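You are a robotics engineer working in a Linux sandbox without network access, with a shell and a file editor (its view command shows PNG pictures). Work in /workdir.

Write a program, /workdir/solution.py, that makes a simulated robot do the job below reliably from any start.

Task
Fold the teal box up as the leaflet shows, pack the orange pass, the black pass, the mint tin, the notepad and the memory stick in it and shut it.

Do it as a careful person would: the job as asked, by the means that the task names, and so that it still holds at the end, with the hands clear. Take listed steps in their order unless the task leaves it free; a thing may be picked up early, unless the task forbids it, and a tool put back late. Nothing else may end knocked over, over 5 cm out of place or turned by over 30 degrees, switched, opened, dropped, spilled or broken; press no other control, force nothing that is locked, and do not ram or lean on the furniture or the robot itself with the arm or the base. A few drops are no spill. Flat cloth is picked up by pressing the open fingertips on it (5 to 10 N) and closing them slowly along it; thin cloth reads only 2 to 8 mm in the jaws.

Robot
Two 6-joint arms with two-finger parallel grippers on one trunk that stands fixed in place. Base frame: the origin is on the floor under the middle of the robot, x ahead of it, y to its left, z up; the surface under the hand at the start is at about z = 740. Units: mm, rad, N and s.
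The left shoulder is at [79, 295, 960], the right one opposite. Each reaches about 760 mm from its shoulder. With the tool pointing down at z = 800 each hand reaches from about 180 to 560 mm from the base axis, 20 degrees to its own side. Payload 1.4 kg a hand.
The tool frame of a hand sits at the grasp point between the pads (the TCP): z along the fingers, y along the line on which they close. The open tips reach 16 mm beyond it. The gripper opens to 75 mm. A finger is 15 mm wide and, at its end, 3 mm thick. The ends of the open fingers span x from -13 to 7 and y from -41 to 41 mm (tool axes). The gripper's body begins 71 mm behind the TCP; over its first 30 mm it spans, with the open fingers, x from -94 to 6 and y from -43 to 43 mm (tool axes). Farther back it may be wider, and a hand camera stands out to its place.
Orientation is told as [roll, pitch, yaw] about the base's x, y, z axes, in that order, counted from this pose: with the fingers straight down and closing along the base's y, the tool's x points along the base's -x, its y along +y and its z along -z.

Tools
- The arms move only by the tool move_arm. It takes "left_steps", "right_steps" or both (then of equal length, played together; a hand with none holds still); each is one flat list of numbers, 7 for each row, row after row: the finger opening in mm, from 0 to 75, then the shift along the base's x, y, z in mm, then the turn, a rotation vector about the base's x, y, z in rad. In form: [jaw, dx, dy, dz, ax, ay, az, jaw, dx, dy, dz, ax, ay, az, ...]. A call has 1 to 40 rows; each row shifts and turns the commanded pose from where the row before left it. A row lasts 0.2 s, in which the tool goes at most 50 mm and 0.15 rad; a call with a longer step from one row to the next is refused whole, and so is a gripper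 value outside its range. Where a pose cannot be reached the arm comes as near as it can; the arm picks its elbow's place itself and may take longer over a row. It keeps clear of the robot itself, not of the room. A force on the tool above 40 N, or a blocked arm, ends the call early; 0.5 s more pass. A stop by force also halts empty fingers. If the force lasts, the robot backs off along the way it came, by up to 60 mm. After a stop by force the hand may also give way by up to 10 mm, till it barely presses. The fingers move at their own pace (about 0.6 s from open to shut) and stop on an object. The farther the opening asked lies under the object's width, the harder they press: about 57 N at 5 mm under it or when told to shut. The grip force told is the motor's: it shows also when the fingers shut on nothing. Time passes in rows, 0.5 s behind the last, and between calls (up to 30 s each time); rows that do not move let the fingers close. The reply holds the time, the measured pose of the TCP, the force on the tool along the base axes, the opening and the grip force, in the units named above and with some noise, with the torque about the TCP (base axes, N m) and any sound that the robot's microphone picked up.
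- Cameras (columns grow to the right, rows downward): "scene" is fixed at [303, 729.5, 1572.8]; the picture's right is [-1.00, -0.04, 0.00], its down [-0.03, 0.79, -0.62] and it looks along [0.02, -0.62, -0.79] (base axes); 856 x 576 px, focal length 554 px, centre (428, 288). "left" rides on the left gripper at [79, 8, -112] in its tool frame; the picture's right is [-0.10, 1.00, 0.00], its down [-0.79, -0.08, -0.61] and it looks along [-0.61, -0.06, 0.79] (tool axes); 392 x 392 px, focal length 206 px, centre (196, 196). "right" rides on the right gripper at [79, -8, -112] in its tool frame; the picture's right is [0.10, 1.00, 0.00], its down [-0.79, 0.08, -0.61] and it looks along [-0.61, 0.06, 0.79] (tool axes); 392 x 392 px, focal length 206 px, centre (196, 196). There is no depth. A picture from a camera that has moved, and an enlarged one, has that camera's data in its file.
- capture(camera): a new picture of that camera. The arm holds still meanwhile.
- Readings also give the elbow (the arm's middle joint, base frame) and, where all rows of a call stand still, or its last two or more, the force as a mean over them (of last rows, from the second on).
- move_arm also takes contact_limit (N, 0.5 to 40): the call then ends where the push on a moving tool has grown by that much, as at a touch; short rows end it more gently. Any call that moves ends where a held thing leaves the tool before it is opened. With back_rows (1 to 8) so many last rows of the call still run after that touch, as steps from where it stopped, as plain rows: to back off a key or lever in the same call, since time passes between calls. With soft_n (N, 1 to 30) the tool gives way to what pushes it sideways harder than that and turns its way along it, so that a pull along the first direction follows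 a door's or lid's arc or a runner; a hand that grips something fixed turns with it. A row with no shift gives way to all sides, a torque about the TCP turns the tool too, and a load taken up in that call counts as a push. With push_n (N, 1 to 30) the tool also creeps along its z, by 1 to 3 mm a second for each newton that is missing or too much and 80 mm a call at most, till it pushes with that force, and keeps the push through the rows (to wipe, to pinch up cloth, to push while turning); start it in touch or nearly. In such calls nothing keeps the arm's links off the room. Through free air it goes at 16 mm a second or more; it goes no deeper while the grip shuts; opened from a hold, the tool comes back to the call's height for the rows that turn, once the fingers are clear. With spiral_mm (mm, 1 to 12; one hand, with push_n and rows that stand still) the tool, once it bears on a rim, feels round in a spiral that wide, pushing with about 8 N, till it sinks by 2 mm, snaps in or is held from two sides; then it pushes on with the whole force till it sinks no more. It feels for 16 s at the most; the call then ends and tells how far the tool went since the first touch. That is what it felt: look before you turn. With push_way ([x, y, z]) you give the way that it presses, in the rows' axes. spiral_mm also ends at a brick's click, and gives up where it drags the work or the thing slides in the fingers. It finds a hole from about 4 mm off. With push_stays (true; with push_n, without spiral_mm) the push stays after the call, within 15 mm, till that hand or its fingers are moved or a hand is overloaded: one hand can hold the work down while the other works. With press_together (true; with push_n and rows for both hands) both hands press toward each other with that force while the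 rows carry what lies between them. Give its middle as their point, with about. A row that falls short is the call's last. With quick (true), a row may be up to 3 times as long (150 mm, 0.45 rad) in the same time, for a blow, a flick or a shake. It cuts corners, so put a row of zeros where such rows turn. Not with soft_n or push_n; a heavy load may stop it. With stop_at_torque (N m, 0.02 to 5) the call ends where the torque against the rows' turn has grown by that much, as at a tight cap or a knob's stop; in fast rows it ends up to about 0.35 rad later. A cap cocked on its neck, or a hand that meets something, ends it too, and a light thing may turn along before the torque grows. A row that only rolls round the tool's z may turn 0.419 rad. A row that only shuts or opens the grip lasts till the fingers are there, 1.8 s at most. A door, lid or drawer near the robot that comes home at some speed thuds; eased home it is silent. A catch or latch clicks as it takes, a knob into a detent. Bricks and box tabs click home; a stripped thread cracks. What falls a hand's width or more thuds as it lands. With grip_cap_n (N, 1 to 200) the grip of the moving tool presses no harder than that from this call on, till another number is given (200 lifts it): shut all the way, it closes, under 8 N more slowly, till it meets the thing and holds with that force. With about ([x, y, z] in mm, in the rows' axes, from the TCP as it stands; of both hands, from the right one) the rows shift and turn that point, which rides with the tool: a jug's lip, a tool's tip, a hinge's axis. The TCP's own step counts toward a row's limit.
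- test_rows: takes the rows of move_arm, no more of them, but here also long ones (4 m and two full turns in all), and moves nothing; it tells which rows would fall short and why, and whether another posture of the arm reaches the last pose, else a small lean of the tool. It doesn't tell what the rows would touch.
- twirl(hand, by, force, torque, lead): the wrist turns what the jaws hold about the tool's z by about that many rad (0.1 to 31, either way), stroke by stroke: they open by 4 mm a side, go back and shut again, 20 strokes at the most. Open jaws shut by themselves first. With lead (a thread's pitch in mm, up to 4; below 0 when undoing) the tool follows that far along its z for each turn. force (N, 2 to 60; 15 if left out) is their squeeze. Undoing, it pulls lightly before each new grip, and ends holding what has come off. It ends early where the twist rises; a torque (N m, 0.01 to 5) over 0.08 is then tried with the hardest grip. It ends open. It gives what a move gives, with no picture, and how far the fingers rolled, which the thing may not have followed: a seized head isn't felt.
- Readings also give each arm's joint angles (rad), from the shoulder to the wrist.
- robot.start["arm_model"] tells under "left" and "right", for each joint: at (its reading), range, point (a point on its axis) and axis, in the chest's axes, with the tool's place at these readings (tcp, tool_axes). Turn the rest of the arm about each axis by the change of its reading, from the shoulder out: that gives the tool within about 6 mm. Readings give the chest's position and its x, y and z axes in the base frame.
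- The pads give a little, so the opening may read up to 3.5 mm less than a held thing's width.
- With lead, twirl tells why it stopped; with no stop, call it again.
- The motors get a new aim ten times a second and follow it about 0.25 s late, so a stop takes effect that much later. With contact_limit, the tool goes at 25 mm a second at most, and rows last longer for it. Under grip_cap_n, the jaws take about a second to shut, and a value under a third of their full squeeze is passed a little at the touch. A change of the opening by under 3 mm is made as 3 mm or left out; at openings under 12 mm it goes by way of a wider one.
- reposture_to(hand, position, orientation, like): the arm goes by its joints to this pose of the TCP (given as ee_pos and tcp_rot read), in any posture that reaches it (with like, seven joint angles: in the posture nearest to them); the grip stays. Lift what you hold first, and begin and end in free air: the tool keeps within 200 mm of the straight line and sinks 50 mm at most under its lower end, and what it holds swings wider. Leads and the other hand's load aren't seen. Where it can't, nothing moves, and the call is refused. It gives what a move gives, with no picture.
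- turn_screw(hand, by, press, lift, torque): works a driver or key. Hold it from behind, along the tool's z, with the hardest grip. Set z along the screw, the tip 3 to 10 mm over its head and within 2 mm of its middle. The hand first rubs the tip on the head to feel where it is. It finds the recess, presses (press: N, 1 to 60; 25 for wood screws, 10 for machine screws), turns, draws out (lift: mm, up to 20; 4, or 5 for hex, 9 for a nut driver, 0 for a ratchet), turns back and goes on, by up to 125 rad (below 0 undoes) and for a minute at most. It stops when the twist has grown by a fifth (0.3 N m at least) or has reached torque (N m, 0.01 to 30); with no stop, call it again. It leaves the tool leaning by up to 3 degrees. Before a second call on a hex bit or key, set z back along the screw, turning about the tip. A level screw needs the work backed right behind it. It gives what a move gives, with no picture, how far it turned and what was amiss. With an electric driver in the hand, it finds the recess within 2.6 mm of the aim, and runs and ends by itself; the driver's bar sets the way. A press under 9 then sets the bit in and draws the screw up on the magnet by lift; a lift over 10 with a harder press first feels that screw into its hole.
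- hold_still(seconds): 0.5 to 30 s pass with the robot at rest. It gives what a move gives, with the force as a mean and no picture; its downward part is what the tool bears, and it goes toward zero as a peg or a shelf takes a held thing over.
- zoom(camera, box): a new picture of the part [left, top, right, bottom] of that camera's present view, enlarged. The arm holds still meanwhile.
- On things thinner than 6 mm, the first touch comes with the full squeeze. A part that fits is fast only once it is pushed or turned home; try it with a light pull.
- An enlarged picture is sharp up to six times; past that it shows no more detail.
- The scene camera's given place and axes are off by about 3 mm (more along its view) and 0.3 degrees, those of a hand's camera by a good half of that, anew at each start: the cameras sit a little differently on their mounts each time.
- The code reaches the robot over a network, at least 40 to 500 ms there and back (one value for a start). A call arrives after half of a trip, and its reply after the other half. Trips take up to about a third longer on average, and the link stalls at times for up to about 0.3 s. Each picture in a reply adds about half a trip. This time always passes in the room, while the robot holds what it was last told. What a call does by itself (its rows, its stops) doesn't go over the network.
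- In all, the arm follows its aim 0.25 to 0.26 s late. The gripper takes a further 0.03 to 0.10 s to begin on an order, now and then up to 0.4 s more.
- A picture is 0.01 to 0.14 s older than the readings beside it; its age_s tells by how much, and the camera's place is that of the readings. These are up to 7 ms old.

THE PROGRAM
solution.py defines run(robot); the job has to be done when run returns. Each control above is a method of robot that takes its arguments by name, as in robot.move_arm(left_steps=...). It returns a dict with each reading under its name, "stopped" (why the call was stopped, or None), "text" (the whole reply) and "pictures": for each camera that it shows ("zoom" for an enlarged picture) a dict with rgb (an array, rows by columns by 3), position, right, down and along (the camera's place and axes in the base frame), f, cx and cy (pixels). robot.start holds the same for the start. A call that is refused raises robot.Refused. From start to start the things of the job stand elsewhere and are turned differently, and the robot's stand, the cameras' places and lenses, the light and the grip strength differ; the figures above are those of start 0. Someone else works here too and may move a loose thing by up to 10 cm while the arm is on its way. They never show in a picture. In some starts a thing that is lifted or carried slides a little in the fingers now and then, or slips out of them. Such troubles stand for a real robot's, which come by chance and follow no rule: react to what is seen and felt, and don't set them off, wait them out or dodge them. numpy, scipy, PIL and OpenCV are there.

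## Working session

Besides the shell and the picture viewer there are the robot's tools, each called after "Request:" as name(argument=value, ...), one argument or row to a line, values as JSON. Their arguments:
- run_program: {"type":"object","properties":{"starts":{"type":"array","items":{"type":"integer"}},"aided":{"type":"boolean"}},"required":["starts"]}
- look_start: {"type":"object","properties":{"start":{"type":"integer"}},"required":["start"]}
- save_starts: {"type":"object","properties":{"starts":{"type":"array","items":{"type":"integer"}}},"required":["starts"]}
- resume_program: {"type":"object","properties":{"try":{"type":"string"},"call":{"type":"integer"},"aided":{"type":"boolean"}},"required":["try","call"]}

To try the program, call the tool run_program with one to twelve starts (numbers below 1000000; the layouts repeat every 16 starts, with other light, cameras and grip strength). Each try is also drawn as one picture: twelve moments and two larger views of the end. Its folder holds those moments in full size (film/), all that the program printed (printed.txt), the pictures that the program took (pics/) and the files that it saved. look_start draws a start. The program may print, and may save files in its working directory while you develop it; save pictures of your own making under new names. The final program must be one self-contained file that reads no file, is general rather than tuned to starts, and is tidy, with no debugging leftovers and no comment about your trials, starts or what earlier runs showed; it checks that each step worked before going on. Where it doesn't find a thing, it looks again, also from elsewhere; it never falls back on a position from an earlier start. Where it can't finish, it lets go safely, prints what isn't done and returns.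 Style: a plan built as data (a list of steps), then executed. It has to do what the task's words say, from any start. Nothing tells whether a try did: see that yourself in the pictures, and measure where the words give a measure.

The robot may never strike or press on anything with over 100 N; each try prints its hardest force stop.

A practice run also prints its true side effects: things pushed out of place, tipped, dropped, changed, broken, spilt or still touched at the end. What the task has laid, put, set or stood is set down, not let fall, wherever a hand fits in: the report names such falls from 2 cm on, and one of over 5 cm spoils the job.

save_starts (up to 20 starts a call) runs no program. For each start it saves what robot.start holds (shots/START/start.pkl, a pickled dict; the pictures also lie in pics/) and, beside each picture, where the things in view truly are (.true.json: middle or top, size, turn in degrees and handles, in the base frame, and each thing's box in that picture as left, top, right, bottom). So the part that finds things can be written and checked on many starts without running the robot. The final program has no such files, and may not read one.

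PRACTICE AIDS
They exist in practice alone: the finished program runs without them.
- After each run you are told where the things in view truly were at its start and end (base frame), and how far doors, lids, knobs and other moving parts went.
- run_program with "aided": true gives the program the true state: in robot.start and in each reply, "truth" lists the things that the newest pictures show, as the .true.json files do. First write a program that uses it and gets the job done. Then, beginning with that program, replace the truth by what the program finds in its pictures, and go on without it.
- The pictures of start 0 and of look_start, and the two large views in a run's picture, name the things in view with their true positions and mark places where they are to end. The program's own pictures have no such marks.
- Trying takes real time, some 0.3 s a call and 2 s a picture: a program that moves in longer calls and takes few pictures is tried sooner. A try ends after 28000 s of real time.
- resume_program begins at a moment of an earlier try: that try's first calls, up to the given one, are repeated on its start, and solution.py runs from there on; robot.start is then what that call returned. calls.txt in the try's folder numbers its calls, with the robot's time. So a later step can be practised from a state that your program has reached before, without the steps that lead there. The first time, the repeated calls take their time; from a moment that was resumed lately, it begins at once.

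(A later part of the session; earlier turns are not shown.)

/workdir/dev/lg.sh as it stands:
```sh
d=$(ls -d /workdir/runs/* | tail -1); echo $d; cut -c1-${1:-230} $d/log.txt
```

```bash
cd /workdir/dev; cat folds.py harness.py cal.py exp.py
```

```text
# ---------------------------------------------------------------- folding

SPRING_BACK = 16.0
CHAINS = {"front wall": ("front wall", "wall top", "inner wall"), "back wall": ("back wall", "lid")}


def standing(point, r):
    """The pose in which the closed fingers stand on a point."""
    return at(point + UP * (16 * r[2, 2] - (FINGER_EDGES @ r[2]).min()), r)


def holds(hands, name, spots, states, push, drag=0.0):
    """Ways to press on a flat panel with the closed fingertips while the box goes through some states."""
    strokes = []
    for (hand, arm), (x, y, dislike) in grid(hands.arm.items(), spots):
        places = np.array([put(state.poses[name], (x, y, CARD / 2)) for state in states])
        ways = [FREE] + [unit(step) for step in np.diff(places, axis=0)]
        for yaw, (lean, toward) in grid((-90, -45, 0, 45, 90), [(0, 0)] + list(grid((18, 34), (-70, -25, 25, 70)))):
            press = [Point(standing(p, tool(bearing(arm, p) + yaw, lean, bearing(arm, p) + toward)), push + drag * way, 8, state, way)
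                     for p, way, state in zip(places, ways, states)]
            first, last = press[0], press[-1]
            strokes.append(Stroke(hand, 0, [name], dislike + lean / 400, come=[first.hover(), first.clear(9 * UP), first.clear(FREE, 3)],
                                  press=press, leave=[last.clear(FREE, 8), last.clear(9 * UP), last.hover()]))
            strokes[-1].tag = (x, y, yaw, lean, toward)
    return strokes


def pin_spots(name, load, place):
    """Spots on a flat panel from which a press holds it against a lifting load at a place (the panel's axes)."""
    low, high = BOUNDS[NAMES.index(name), :, :2]
    spots = []
    for spot in grid(*[np.linspace(a + 30, b - 30, 4) for a, b in zip(low, high)]):
        centre = (24 * vec(*spot) - load * place[:2]) / (24 - load)
        margin = min((centre - low).min(), (high - centre).min())
        if margin > 10:
            spots.append((*spot, max(0, 35 - margin) / 150))
    return spots


def for_both(strokes):
    both = [copy.copy(s) for s in strokes for _ in HANDS]
    for s, hand in zip(both, itertools.cycle(HANDS)):
        s.hand = hand
    return both


def bent(box, name, angle):
    """The box while a panel is pushed up by its farthest edge. What an upright wall can't take goes to the next crease."""
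    chain = CHAINS.get(name, (name,))
    give = np.clip(angle - box.angles[name], 0, SPRING_BACK) / sum(LENGTH[link] for link in chain)
    angles = {}
    for k, link in enumerate(chain):
        share = angle if link == chain[-1] else min(angle, 90)
        angles[link] = max(box.angles[link], share + (k > 0) * give * sum(LENGTH[link] for link in chain[k:]))
        angle -= share
    return box.folded(angles)


def sprung(box, loaded):
    """The box after a load is gone."""
    return box.folded({name: max(box.angles[name], angle - SPRING_BACK) for name, angle in loaded.angles.items()})


def edge_point(box, name, angle, r, along, depth, thrust):
    """The fingers at the farthest edge of a rising panel, depth below it, with a level thrust at least."""
    state, chain = bent(box, name, angle), CHAINS.get(name, (name,))
    out, axis = box.creases[name][:3, 0], box.creases[name][:3, 1]
    panel = state.poses[chain[-1]]
    hinge = state.poses[chain[1] if len(chain) > 1 and angle > 90 else name]
    edge = put(panel, (LENGTH[chain[-1]], along, 0))
    spoke = edge - put(hinge, (0, along, 0))
    way = np.cross(unit(spoke), axis)
    down = UP if panel[:3, 0] @ out > 0 else panel[:3, 0]
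    tip = edge + UP * CARD / 2 * abs(panel[2, 2]) - depth * down
    tip[2] = max(tip[2], TABLE)
    bend = resistance(name) / (np.linalg.norm(spoke) - depth * abs(down @ unit(spoke)))
    bend *= np.clip((angle - box.angles[name]) / SPRING_BACK, 0, 1)
    inward = max(0, thrust + bend * way @ out) / max(unit(spoke) @ out, 0.5)
    return Point(touching(state, chain[-1], r, tip, np.cross(axis, down)), bend * way - inward * unit(spoke),
                 3 + np.linalg.norm(spoke) / 25, state, way)


def leaning(crease, yaw, out, along):
    """The tool turned by yaw in a level crease's axes, its fingers swung outward and along the crease (degrees)."""
    return crease[:3, :3] @ rot((0, -np.radians(out), 0)) @ rot((np.radians(along), 0, 0)) @ tool(yaw)


def span(name):
    return sum(LENGTH[link] for link in CHAINS.get(name, [name]))


def push_over(box, name, target, r, along):
    """The points at which the fingers, set below the edge of a partly risen panel, push it on to the target."""
    out, bend = box.creases[name][:3, 0], resistance(name) / span(name)
    angles = np.r_[np.arange(box.angles[name] + 6, target - 16, 18), target - 10, target]
    over = [edge_point(box, name, angle, r, along, 11, bend * np.interp(angle, (30, 45, 70), (2.5, 1.5, 0))) for angle in angles]
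    last = over[-1]
    back = last.clear(-last.way * (12 + 0.3 * np.linalg.norm(put(last.pose, TIP) - put(box.creases[name], (0, along, 0)))) + 3 * UP)
    below = edge_point(box, name, box.angles[name], r, along, 11, 0)
    return dict(again=[below.clear(8 * out + 9 * UP, 8), below.clear(7 * out, 4)], over=over, leave=[back, back.hover()])


def lift_strokes(box, name, target, places, thrust):
    """Ways to lift a flat panel by the grip of an overhanging fingertip on its edge, and then to push it over."""
    crease, strokes = box.creases[name], []
    out = crease[:3, 0]
    for yaw, swing, lean, along in grid((-90, 90), (4, 16), (-12, 0, 12), places):
        pry = [edge_point(box, name, angle, leaning(crease, yaw, 2 + min(angle, 24), lean), along, 3, 0)._replace(push=UP - thrust * out)
               for angle in (0, 5, 10, 15, 20, 24, 28)]
        r = leaning(crease, yaw, swing, lean)
        strokes.append(Stroke(None, 0, CHAINS.get(name, [name]), abs(lean) / 30 + (swing - 4) / 100 + abs(along) / 1000,
                              come=[pry[0].clear(-10 * out).hover(), pry[0].clear(8 * out + 10 * UP)], pry=pry,
                              **push_over(box.folded({name: 9}), name, target, r, along)))
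        strokes[-1].tag, strokes[-1].along = (yaw, swing, lean, along), along
    return for_both(strokes)


def take_hold(hands, work, hold):
    hands.arrive({s.hand: s.poses[0] for s in (hold, work)}, {s.hand: s.jaw for s in (hold, work)})
    hands.must(hands.body.move({hold.hand: hold.come[1:] + hold.press[:1], work.hand: work.come[1:]}))


def let_go(hands, work, hold):
    hands.relax(work.hand, work.leave)
    hands.relax(hold.hand, hold.leave)


def lift(hands, name, target, grip=4.0):
    box, parent = hands.room.box, PANELS[name][0]
    bend, out = resistance(name) / span(name), box.creases[name][:3, 0]
    edge = put(inv(box.poses[parent]) @ box.creases[name], (span(name), 0, 0))
    states = [box] + [bent(box, name, target * k) for k in (0.75, 1)]
    work, hold = hands.choose(lift_strokes(box, name, target, (-22, 22) if name == "front wall" else (-40, 0, 40), grip * bend),
                              holds(hands, parent, pin_spots(parent, bend, edge), states, out * grip * bend / 3 - 28 * UP))
    take_hold(hands, work, hold)
    hand, first = work.hand, work.pry[0]
    hands.follow(hand, [first.clear(8 * out, 3), Point(first.clear(8 * out - 2 * UP).pose, -4 * UP, 3)])
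    shift = -UP * (hands.lag(hand)[2] + 2)
    hands.follow(hand, [first.shifted(shift)._replace(push=first.push - 5 * UP, pace=4)])
    shift -= out * (hands.lag(hand) @ out)
    say('shift', shift)
    for point in work.pry[1:] + work.pry[-1:] * 4:
        hands.follow(hand, [point.shifted(shift)])
        report(hands, name, hand)
        lag = hands.lag(hand)
        if lag @ out > 12:
            raise Trouble("the fingertip slipped")
        if point is work.pry[-1] and lag[2] < 1.5:
            break
        hands.arm[hand].trim[2] += np.clip(lag[2] / 2, -2, 2)
    angle = 28 - np.degrees(lag[2] / span(name))
    parts = push_over(box.folded({name: angle - 19}), name, target, work.over[0].pose[:3, :3], work.along)
    hands.relax(hand, [point.shifted(shift) for point in [work.pry[-1].clear(-lag[2] * UP + 8 * out, 8)] + parts["again"]])
    report(hands, name, hand)
    for point in parts["over"]:
        hands.trace(hand, point.shifted(shift), 1 if point is parts["over"][-1] else np.inf)
        report(hands, name, hand)
    let_go(hands, work, hold)
    hands.room.box = sprung(box, states[-1])


def sweep_strokes(box, name, target):
    """Ways to push an upright ear round."""
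    strokes = []
    states = [box.folded({name: angle}) for angle in np.r_[np.linspace(box.angles[name], target - 8, 5), target]]
    top = np.sign(box.poses[name][2, 1]) * 10
    for yaw, (lean, toward) in grid(range(0, 360, 45), [(0, 0)] + list(grid((18,), range(0, 360, 45)))):
        r = box.frame[:3, :3] @ tool(yaw, lean, toward)
        sweep = [Point(touching(state, name, r, put(state.poses[name], (40, top, 0)), -state.poses[name][:3, 2]),
                       state.poses[name][:3, 2] * resistance(name) / 40, 6, state, state.poses[name][:3, 2]) for state in states]
        first, last = sweep[0].clear(-12 * sweep[0].way), sweep[-1].clear(-20 * sweep[-1].way)
        strokes.append(Stroke(None, 0, [name], lean / 150, come=[first.hover(), first], sweep=sweep, leave=[last, last.hover()]))
        strokes[-1].tag = (yaw, lean, toward)
    return for_both(strokes)


def sweep(hands, name, target):
    box = hands.room.box
    states = [box, box.folded({name: target})]
    work, hold = hands.choose(sweep_strokes(box, name, target), holds(hands, "floor", pin_spots("floor", 0, FREE), states, -14 * UP))
    take_hold(hands, work, hold)
    hands.follow(work.hand, work.sweep[:-2])
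    hands.trace(work.hand, work.sweep[-2])
    report(hands, name, work.hand)
    hands.trace(work.hand, work.sweep[-1], 1)
    report(hands, name, work.hand)
    let_go(hands, work, hold)
    hands.room.box = sprung(box, states[-1])


def slide(hands, frame):
    """Slides the box to another place with one hand pressed on its floor and the other on its lid."""
    box = hands.room.box
    middle = pose((0, 110, 0))
    states = [box] + [Box(step @ inv(middle), box.angles) for step in between(box.frame @ middle, frame @ middle, 40, 0.2, 2)]
    pair = hands.choose(holds(hands, "floor", list(grid((-30, 30), (-40, 20), [0])), states, -8 * UP, 4),
                        holds(hands, "lid", list(grid((60, 120), (-30, 30), [0])), states, -8 * UP, 4), together=True)
    hands.arrive({s.hand: s.poses[0] for s in pair}, dict.fromkeys(HANDS, 0))
    hands.must(hands.body.move({s.hand: s.come[1:] + s.press[:1] for s in pair}))
    for k in range(1, len(states)):
        hands.must(hands.body.move({s.hand: [s.press[k]] for s in pair}))
        say('slide', *[hands.lag(s.hand) for s in pair], *[hands.arm[s.hand].force for s in pair], tstate()[:36])
    for _ in range(4):
        lags = {s.hand: hands.lag(s.hand) * (1, 1, 0) for s in pair}
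        if max(map(np.linalg.norm, lags.values())) < 3:
            break
        for hand, lag in lags.items():
            hands.arm[hand].trim[:3] += 0.7 * np.clip(lag, -8, 8)
        hands.must(hands.body.move({s.hand: s.press[-1:] for s in pair}))
        say('slide', *[hands.lag(s.hand) for s in pair], tstate()[:36])
    for arm in hands.arm.values():
        arm.trim = np.zeros(6)
    hands.must(hands.body.move({s.hand: s.leave for s in pair}))
    hands.room.box = states[-1]

import pickle, os, sys, time, traceback
np.set_printoptions(precision=1, suppress=True, linewidth=220)
SHORT={'left side':'Ls','right side':'Rs','left front ear':'Lf','right front ear':'Rf','left back ear':'Lb','right back ear':'Rb','front wall':'F','wall top':'T','inner wall':'I','back wall':'B','lid':'Lid','left lid wing':'Lw','right lid wing':'Rw','lid flap':'Fl'}
class Spy:
    """dev wrapper: counts calls, logs"""
    def __init__(self, robot, n=0):
        self.r=robot; self.n=n; self.start=robot.start; self.Refused=robot.Refused; self.truth=robot.start.get('truth'); self.log=[]
    def __getattr__(self, name):
        def call(**kw):
            self.n+=1
            r=getattr(self.r,name)(**kw)
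            self.truth=r.get('truth',self.truth)
            self.log.append((self.n,name,kw,{k:v for k,v in r.items() if k!='pictures'}))
            for k,p in r.get('pictures',{}).items():
                cv2.imwrite(f'm_{self.n}_{k}.jpg',np.asarray(p['rgb'])[...,::-1])
            return r
        return call
    def __getstate__(self): return {}
    def __setstate__(self,s): pass
SPY=None
LOG=None
def say(*a):
    print(f'[{SPY.n}]',*a,file=LOG,flush=True)
def tstate():
    if not SPY.truth: return ''
    T={t['name']:t for t in SPY.truth}; b=T.get('teal box')
    return (f"box {b['centre']} y{b['yaw']:.0f} t{b['tilt']} " if b else '')+' '.join(f"{s}{T['teal box '+n]['now']:.0f}" for n,s in SHORT.items() if 'teal box '+n in T)
import types
def _mod():
    m=types.ModuleType('solmod'); sys.modules['solmod']=m
    for n,c in list(globals().items()):
        if isinstance(c,type) and c.__module__ in ('<run_path>','solution','solmod','__main__'): c.__module__='solmod'; setattr(m,n,c)
def checkpoint(name,state):
    pickle.dump((SPY.n,state),open(f'ck_{name}.pkl','wb')); say('CHECKPOINT',name)
def begin(robot,resume=None):
    global SPY,LOG
    LOG=open('log.txt','w'); _mod()
    SPY=Spy(robot)
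    if resume:
        SPY.n,state=pickle.load(open('/workdir/runs/'+resume,'rb'))
        return state
def snap(body,centre,size=170):
    c=SPY.scene; d=np.asarray(centre)-c.pose[:3,3]; x,y=c.project(np.asarray(centre,float)); s=size*c.f/(d@c.pose[:3,2])
    return body.look('scene',[float(v) for v in (max(0,x-1.45*s),max(0,y-s),min(856,x+1.45*s),min(576,y+s))])
def true_flat(truth):
    LOCAL={'teal box':(0,0),'teal box lid flap':(0,317.7),'teal box lid':(0,144.5),'teal box right lid wing':(102,231.2),'teal box left lid wing':(-102,231.2),'teal box left side':(-106.6,0),'teal box right side':(106.6,0),'teal box left back ear':(-133.8,88.3),'teal box right back ear':(133.8,88.3),'teal box left front ear':(-133.8,-88.3),'teal box right front ear':(133.8,-88.3),'teal box back wall':(0,91.7),'teal box front wall':(0,-91.7),'teal box wall top':(0,-145),'teal box inner wall':(0,-151.7)}
    T={t['name']:t for t in truth}
    ok=[n for n in T if n in LOCAL and abs(T[n].get('pivot',T[n].get('centre'))[2]-741.5)<1.6]
    if len(ok)<3: return flat_pose(*T['teal box']['centre'][:2],np.radians(T['teal box']['yaw']))
    A=np.array([LOCAL[n] for n in ok]); B=np.array([T[n].get('pivot',T[n].get('centre'))[:2] for n in ok])
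    a,b=A-A.mean(0),B-B.mean(0)
    yaw=np.arctan2((a[:,0]*b[:,1]-a[:,1]*b[:,0]).sum(),(a*b).sum())
    return flat_pose(*(B.mean(0)-rot((0,0,yaw))[:2,:2]@A.mean(0)),yaw)
def run(robot):
    try:
        main(robot)
    except Exception:
        traceback.print_exc(file=LOG); print('EXC')
    finally:
        pickle.dump(SPY.log,open('calls.pkl','wb')); LOG.close()
def tangle(name):
    T={t['name']:t for t in SPY.truth}
    return T.get('teal box '+name,{}).get('now')
def report(hands,name,hand):
    a=hands.arm[hand]
    say(*[f'{SHORT[n]}={tangle(n)}' for n in CHAINS.get(name,[name])],'tip',put(inv(hands.room.box.frame)@a.now(),TIP).round(),'lag',hands.lag(hand),'trim',a.trim[:3].round(),'F',a.force.round())
def from_truth(hands,look=True):
    if look: snap(hands.body,put(hands.room.box.frame,(0,60,20)),230)
    T={t['name']:t for t in SPY.truth}
    ang={n:T['teal box '+n]['now'] for n in NAMES if 'teal box '+n in T}
    box=hands.room.box.folded(ang); local=Box(np.eye(4),box.angles)
    A=[local.creases[n][:2,3] for n in ang]; B=[T['teal box '+n]['pivot'][:2] for n in ang]
    if 'teal box' in T: A.append((0,0)); B.append(T['teal box']['centre'][:2])
    A,B=np.array(A),np.array(B); frame=box.frame
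    if len(A)>2:
        a,b=A-A.mean(0),B-B.mean(0)
        yaw=np.arctan2((a[:,0]*b[:,1]-a[:,1]*b[:,0]).sum(),(a*b).sum())
        frame=flat_pose(*(B.mean(0)-rot((0,0,yaw))[:2,:2]@A.mean(0)),yaw)
    hands.room.box=Box(frame,box.angles); say('TRUTH',tstate())

PARK = {"left": pose((260, 470, 990), tool(0)), "right": pose((260, -470, 990), tool(0))}

def survey_poses(arm, frame, count=9):
    """Varied poses from which the hand's camera sees much of the blank's outline."""
    marks = put(frame, outline_marks(20)[0])
    mount = vec(79, 8 * arm.side, -112)
    rng = np.random.default_rng(1)
    options = []
    while len(options) < 60:
        r = tool(-arm.side * 45 + rng.uniform(-75, 75), rng.uniform(0, 30), rng.uniform(0, 360))
        target = put(frame, (rng.uniform(-100, 100), rng.uniform(-150, 250), 0))
        eye = target - r @ vec(-0.3, 0, 0.95) * rng.uniform(210, 330)
        goal = pose(eye - r @ mount, r)
        d = (marks - eye) @ r
        seen = (np.abs(d[:, 1]) < 0.8 * d[:, 2]) & (d[:, 0] < 0.08 * d[:, 2]) & (d[:, 0] > -0.65 * d[:, 2])
        if (goal[2, 3] > 830 and 220 < goal[0, 3] < frame[0, 3] + 50 and arm.side * goal[1, 3] > -170
                and seen.sum() > 22 and arm.reach(goal) > 0.3):
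            options.append(goal)
    apart = lambda a, b: np.linalg.norm(gap(a, b) * (1, 1, 1, 250, 250, 250))
    chosen = [max(options, key=lambda p: p[2, 3] + 300 * -p[2, 2])]
    while len(chosen) < count:
        chosen.append(max(options, key=lambda p: min(apart(p, c) for c in chosen)))
    tour = [chosen.pop(0)]
    while chosen:
        tour.append(chosen.pop(int(np.argmin([apart(tour[-1], p) for p in chosen]))))
    return tour

def calibrate(body, frame):
    for hand, arm in body.arm.items():
        shots = []
        for goal in survey_poses(arm, frame):
            body.go(hand, goal)
            view = body.look(hand)
            edges = match_outline(view, frame)
            if edges:
                shots.append((view, edges))
                if len(shots) in (1, 3):
                    fit_arm(arm, shots, frame)
        misfit = fit_arm(arm, shots, frame)
        while misfit.max() > 0.9 and len(shots) > 4:
            say('drop', misfit)
            shots.pop(misfit.argmax())
            misfit = fit_arm(arm, shots, frame)
        say(hand, misfit, (arm.errors - Arm.USUAL) / Arm.SPREAD)
        body.go(hand, PARK[hand])

def bearing(arm, p):
    return np.degrees(np.arctan2(p[1] - 300 * arm.side, p[0] - 60))

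def attempt(hands,f,*a):
    for k in range(3):
        try:
            f(hands,*a); break
        except Trouble as e:
            say('TROUBLE',e)
            for h,arm in hands.arm.items():
                arm.trim[:]=0; hands.body.go(h,Point(arm.now()).hover(90))
            from_truth(hands)
    else: raise Trouble('gave up')
    from_truth(hands); checkpoint(f'{SPY.n}',(hands,SPY.scene))

def main(robot):
    body,frame,v=begin(robot,'007_start0/ck_cal.pkl'); SPY.scene=v; body.robot=SPY
    hands=Hands(body,Room(Box(frame))); hands.room.far=595
    from_truth(hands)
    attempt(hands,lift,'right side',110)
    attempt(hands,slide,flat_pose(420,-100,np.radians(-3)))
    attempt(hands,lift,'left side',110)
    for name in ('left front ear','right front ear','left back ear','right back ear'):
        attempt(hands,sweep,name,108)
```

```bash
cd /workdir/dev; sh lg.sh 170 | head -70; ls ../runs/027_start0 | head -30
```

```text
/workdir/runs/027_start0
[41] TRUTH box [365.0, -128.0, 741.0] y-2 t0 Ls0 Lf-0 Rf-0 F-0 T-0 I-0 Lw0 Fl0
[41] choose 0.91 right [-90   4   0 -40] 1.00 left [-26.  21. -90.  18.  25.] 1.00
[41] route 0.22
[46] shift [ 1.9 -0.1  1.6]
[47] Rs=0.0 tip [165. -38.   1.] lag [-0.7 -1.7  5.2] trim [0. 0. 0.] F [13. -0. -0.]
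[48] Rs=7.0 tip [165. -38.   8.] lag [-1.  -1.9  3. ] trim [0. 0. 2.] F [15.  1. -2.]
[49] Rs=12.8 tip [164. -38.  14.] lag [-1.  -1.6  1.9] trim [0. 0. 4.] F [16.  1. -4.]
[50] Rs=19.6 tip [162. -38.  20.] lag [-0.3 -1.8  0.2] trim [0. 0. 4.] F [13.  0. -1.]
[51] Rs=26.2 tip [159. -38.  26.] lag [ 1.1 -1.7 -2.2] trim [0. 0. 5.] F [12.  0. -1.]
[52] Rs=29.7 tip [157. -39.  29.] lag [ 1.3 -1.5 -1.3] trim [0. 0. 3.] F [11.  0. -0.]
[53] Rs=10.2 tip [170. -40.   2.] lag [2.5 0.2 0.8] trim [0. 0. 0.] F [-2. -1.  1.]
[54] Rs=14.4 tip [164. -40.   5.] lag [ 0.2 -0.2  3.3] trim [-1.  0.  2.] F [ 2. -3.  2.]
[55] Rs=29.7 tip [159. -40.  18.] lag [-1.6  0.4  5.1] trim [-3.  0.  6.] F [-0. -1. -0.]
[56] Rs=16.0 tip [129. -42.  38.] lag [17.   0.9 -3.2] trim [ 1. -0.  3.] F [ 7.  2. -1.]
[57] Rs=16.0 tip [112. -40.  41.] lag [21.5 -0.7  1.6] trim [ 6. -0.  1.] F [ 4.  0. -1.]
[58] Rs=16.0 tip [ 95. -42.  37.] lag [21.8  0.9  7.6] trim [11. -0.  1.] F [ 6.  2. -1.]
[59] Rs=16.0 tip [ 88. -43.  34.] lag [18.6  2.  11.1] trim [16. -1.  2.] F [ 4.  0. -0.]
[60] Rs=16.0 tip [ 85. -43.  34.] lag [13.3  2.1  9.8] trim [16. -1.  2.] F [ 6.  1. -1.]
[63] TRUTH box [365.0, -128.0, 742.0] y-3 t0 Ls0 Rs16 Lf0 Rf0 Lb0 Rb0 F0 T-0 B-0
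[63] CHECKPOINT 63
[63] choose 1.0 right [-30 -40 -90   0   0] 1.00 left [ 60 -30 -90   0   0] 1.00
[67] slide [-0.3 -1.3  0.1] [ 0.1 -2.9 -0.8] [-3.7 -3.8  6.7] [-5.9  1.2  6.3] box [392.0, -114.0, 741.0] y-3 t0 Ls
[68] slide [-5.  -3.8 -0.1] [-0.6 -3.2 -0.7] [-4.7 -2.6  4.5] [-8.7  2.1  7.8] box [418.0, -100.0, 742.0] y-3 t0 Ls
[69] slide [-7.  -2.4 -0.1] [-1.  -2.8 -1.1] box [418.0, -100.0, 741.0] y-3 t0 Ls
[70] slide [-7.  -2.2  0. ] [-0.5 -2.4 -1. ] box [418.0, -100.0, 741.0] y-3 t0 Ls
[71] slide [-6.9 -2.3 -0.2] [-0.3 -2.  -0.9] box [418.0, -100.0, 741.0] y-3 t0 Ls
[72] slide [-6.9 -2.1  0.1] [-0.3 -2.1 -0.8] box [418.0, -100.0, 741.0] y-3 t0 Ls
[74] TRUTH box [418.0, -100.0, 742.0] y-3 t0 Ls0 Lf0 Rb0 F0 T0 B-0 Lid0 Rw0 Fl0
[74] CHECKPOINT 74
[74] choose 0.36 left [ 90   4   0 -40] 0.48 right [ 26. -21.   0.  34.  70.] 1.00
[79] shift [ 0.8 -0.   0.6]
[80] Ls=9.2 tip [-161.   41.    8.] lag [-0.8 -1.4 -2.7] trim [0. 0. 0.] F [-17.   9.  -0.]
[81] Ls=11.8 tip [-161.   42.   11.] lag [-0.5 -1.5 -0.8] trim [ 0.  0. -1.] F [-17.   9.  -0.]
[82] Ls=15.3 tip [-160.   42.   15.] lag [-0.7 -1.6  0.2] trim [ 0.  0. -2.] F [-15.   7.  -2.]
[83] Ls=20.7 tip [-158.   41.   21.] lag [-1.4 -1.3 -1. ] trim [ 0.  0. -2.] F [-6. -4. -2.]
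[84] Ls=25.2 tip [-156.   42.   24.] lag [-1.6 -1.4 -0.9] trim [ 0.  0. -2.] F [-10.   2.  -0.]
[85] STOP None ['left  row 1 (row 1: the arm would meet the other arm; short by 3.0 mm and 0.0 rad)']
[85] TROUBLE the arm was stopped (out of reach)
[86] STOP None ['left  row 1 (row 1: the arm would meet the other arm; short by 27.0 mm and 0.017 rad)']
[87] STOP None ['right row 8 (row 8: the arm would meet the other arm; short by 13.0 mm and 0.017 rad)']
[88] TRUTH box [413.0, -103.0, 741.0] y-4 t0 Ls8 Rs16 Lf0 Rf0 Lb0 F0 T0 I0 B-0
[88] choose 0.37 left [ 90   4   0 -40] 0.50 right [ 26. -21.   0.  34.  70.] 1.00
[88] route 0.13
[93] shift [123.5  -8.7  -2.9]
[94] STOP None ['left  row 11 (row 11: the arm would meet the other arm; short by 5.0 mm and 0.0 rad)']
[94] TROUBLE the arm was stopped (out of reach)
[95] STOP None ['left  row 2 (row 2: the arm would meet the other arm; short by 26.0 mm and 0.017 rad)']
[97] TRUTH box [406.0, -106.0, 741.0] y-5 t0 Ls7 Rs16 Lf0 Rf0 Rb0 F0 T0 I0 B0
[97] choose 0.3 left [ 90   4   0 -40] 0.39 right [ 26. -21.   0.  18.  70.] 1.00
[97] route -0.55
[102] shift [ 0.2 -0.  -4.9]
[103] Ls=19.6 tip [-160.   39.   13.] lag [ -1.8   1.  -11.2] trim [0. 0. 0.] F [-10.  -2.   0.]
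[104] Ls=21.6 tip [-160.   39.   15.] lag [ -1.6   1.2 -10.2] trim [ 0.  0. -2.] F [-12.   5.   0.]
[105] Ls=23.2 tip [-159.   39.   17.] lag [-1.2  1.3 -7.3] trim [ 0.  0. -4.] F [-11.   5.   1.]
[106] STOP None ['left  row 1 (row 1: the arm would meet the other arm; short by 3.0 mm and 0.087 rad)']
[106] TROUBLE the arm was stopped (out of reach)
[107] STOP None ['left  row 1 (row 1: the arm would meet the other arm; short by 29.0 mm and 0.017 rad)']
[109] TRUTH box [429.0, -111.0, 742.0] y-6 t0 Ls10 Rs16 Lf0 Lb0 F0 T-0 I-0 B-0 Lw0
Traceback (most recent call last):
  File "solution.py", line 1040, in run
    main(robot)
    ~~~~^^^^^^^
  File "solution.py", line 1132, in main
    attempt(hands,lift,'left side',110)
    ~~~~~~~^^^^^^^^^^^^^^^^^^^^^^^^^^^^
  File "solution.py", line 1123, in attempt
    else: raise Trouble('gave up')
          ^^^^^^^^^^^^^^^^^^^^^^^^
solmod.Trouble: gave up
calls.pkl
calls.txt
ck_63.pkl
ck_74.pkl
film
film.png
log.txt
m_109_zoom.jpg
m_41_zoom.jpg
m_63_zoom.jpg
m_74_zoom.jpg
m_88_zoom.jpg
m_97_zoom.jpg
pics
printed.txt
solution.py
```

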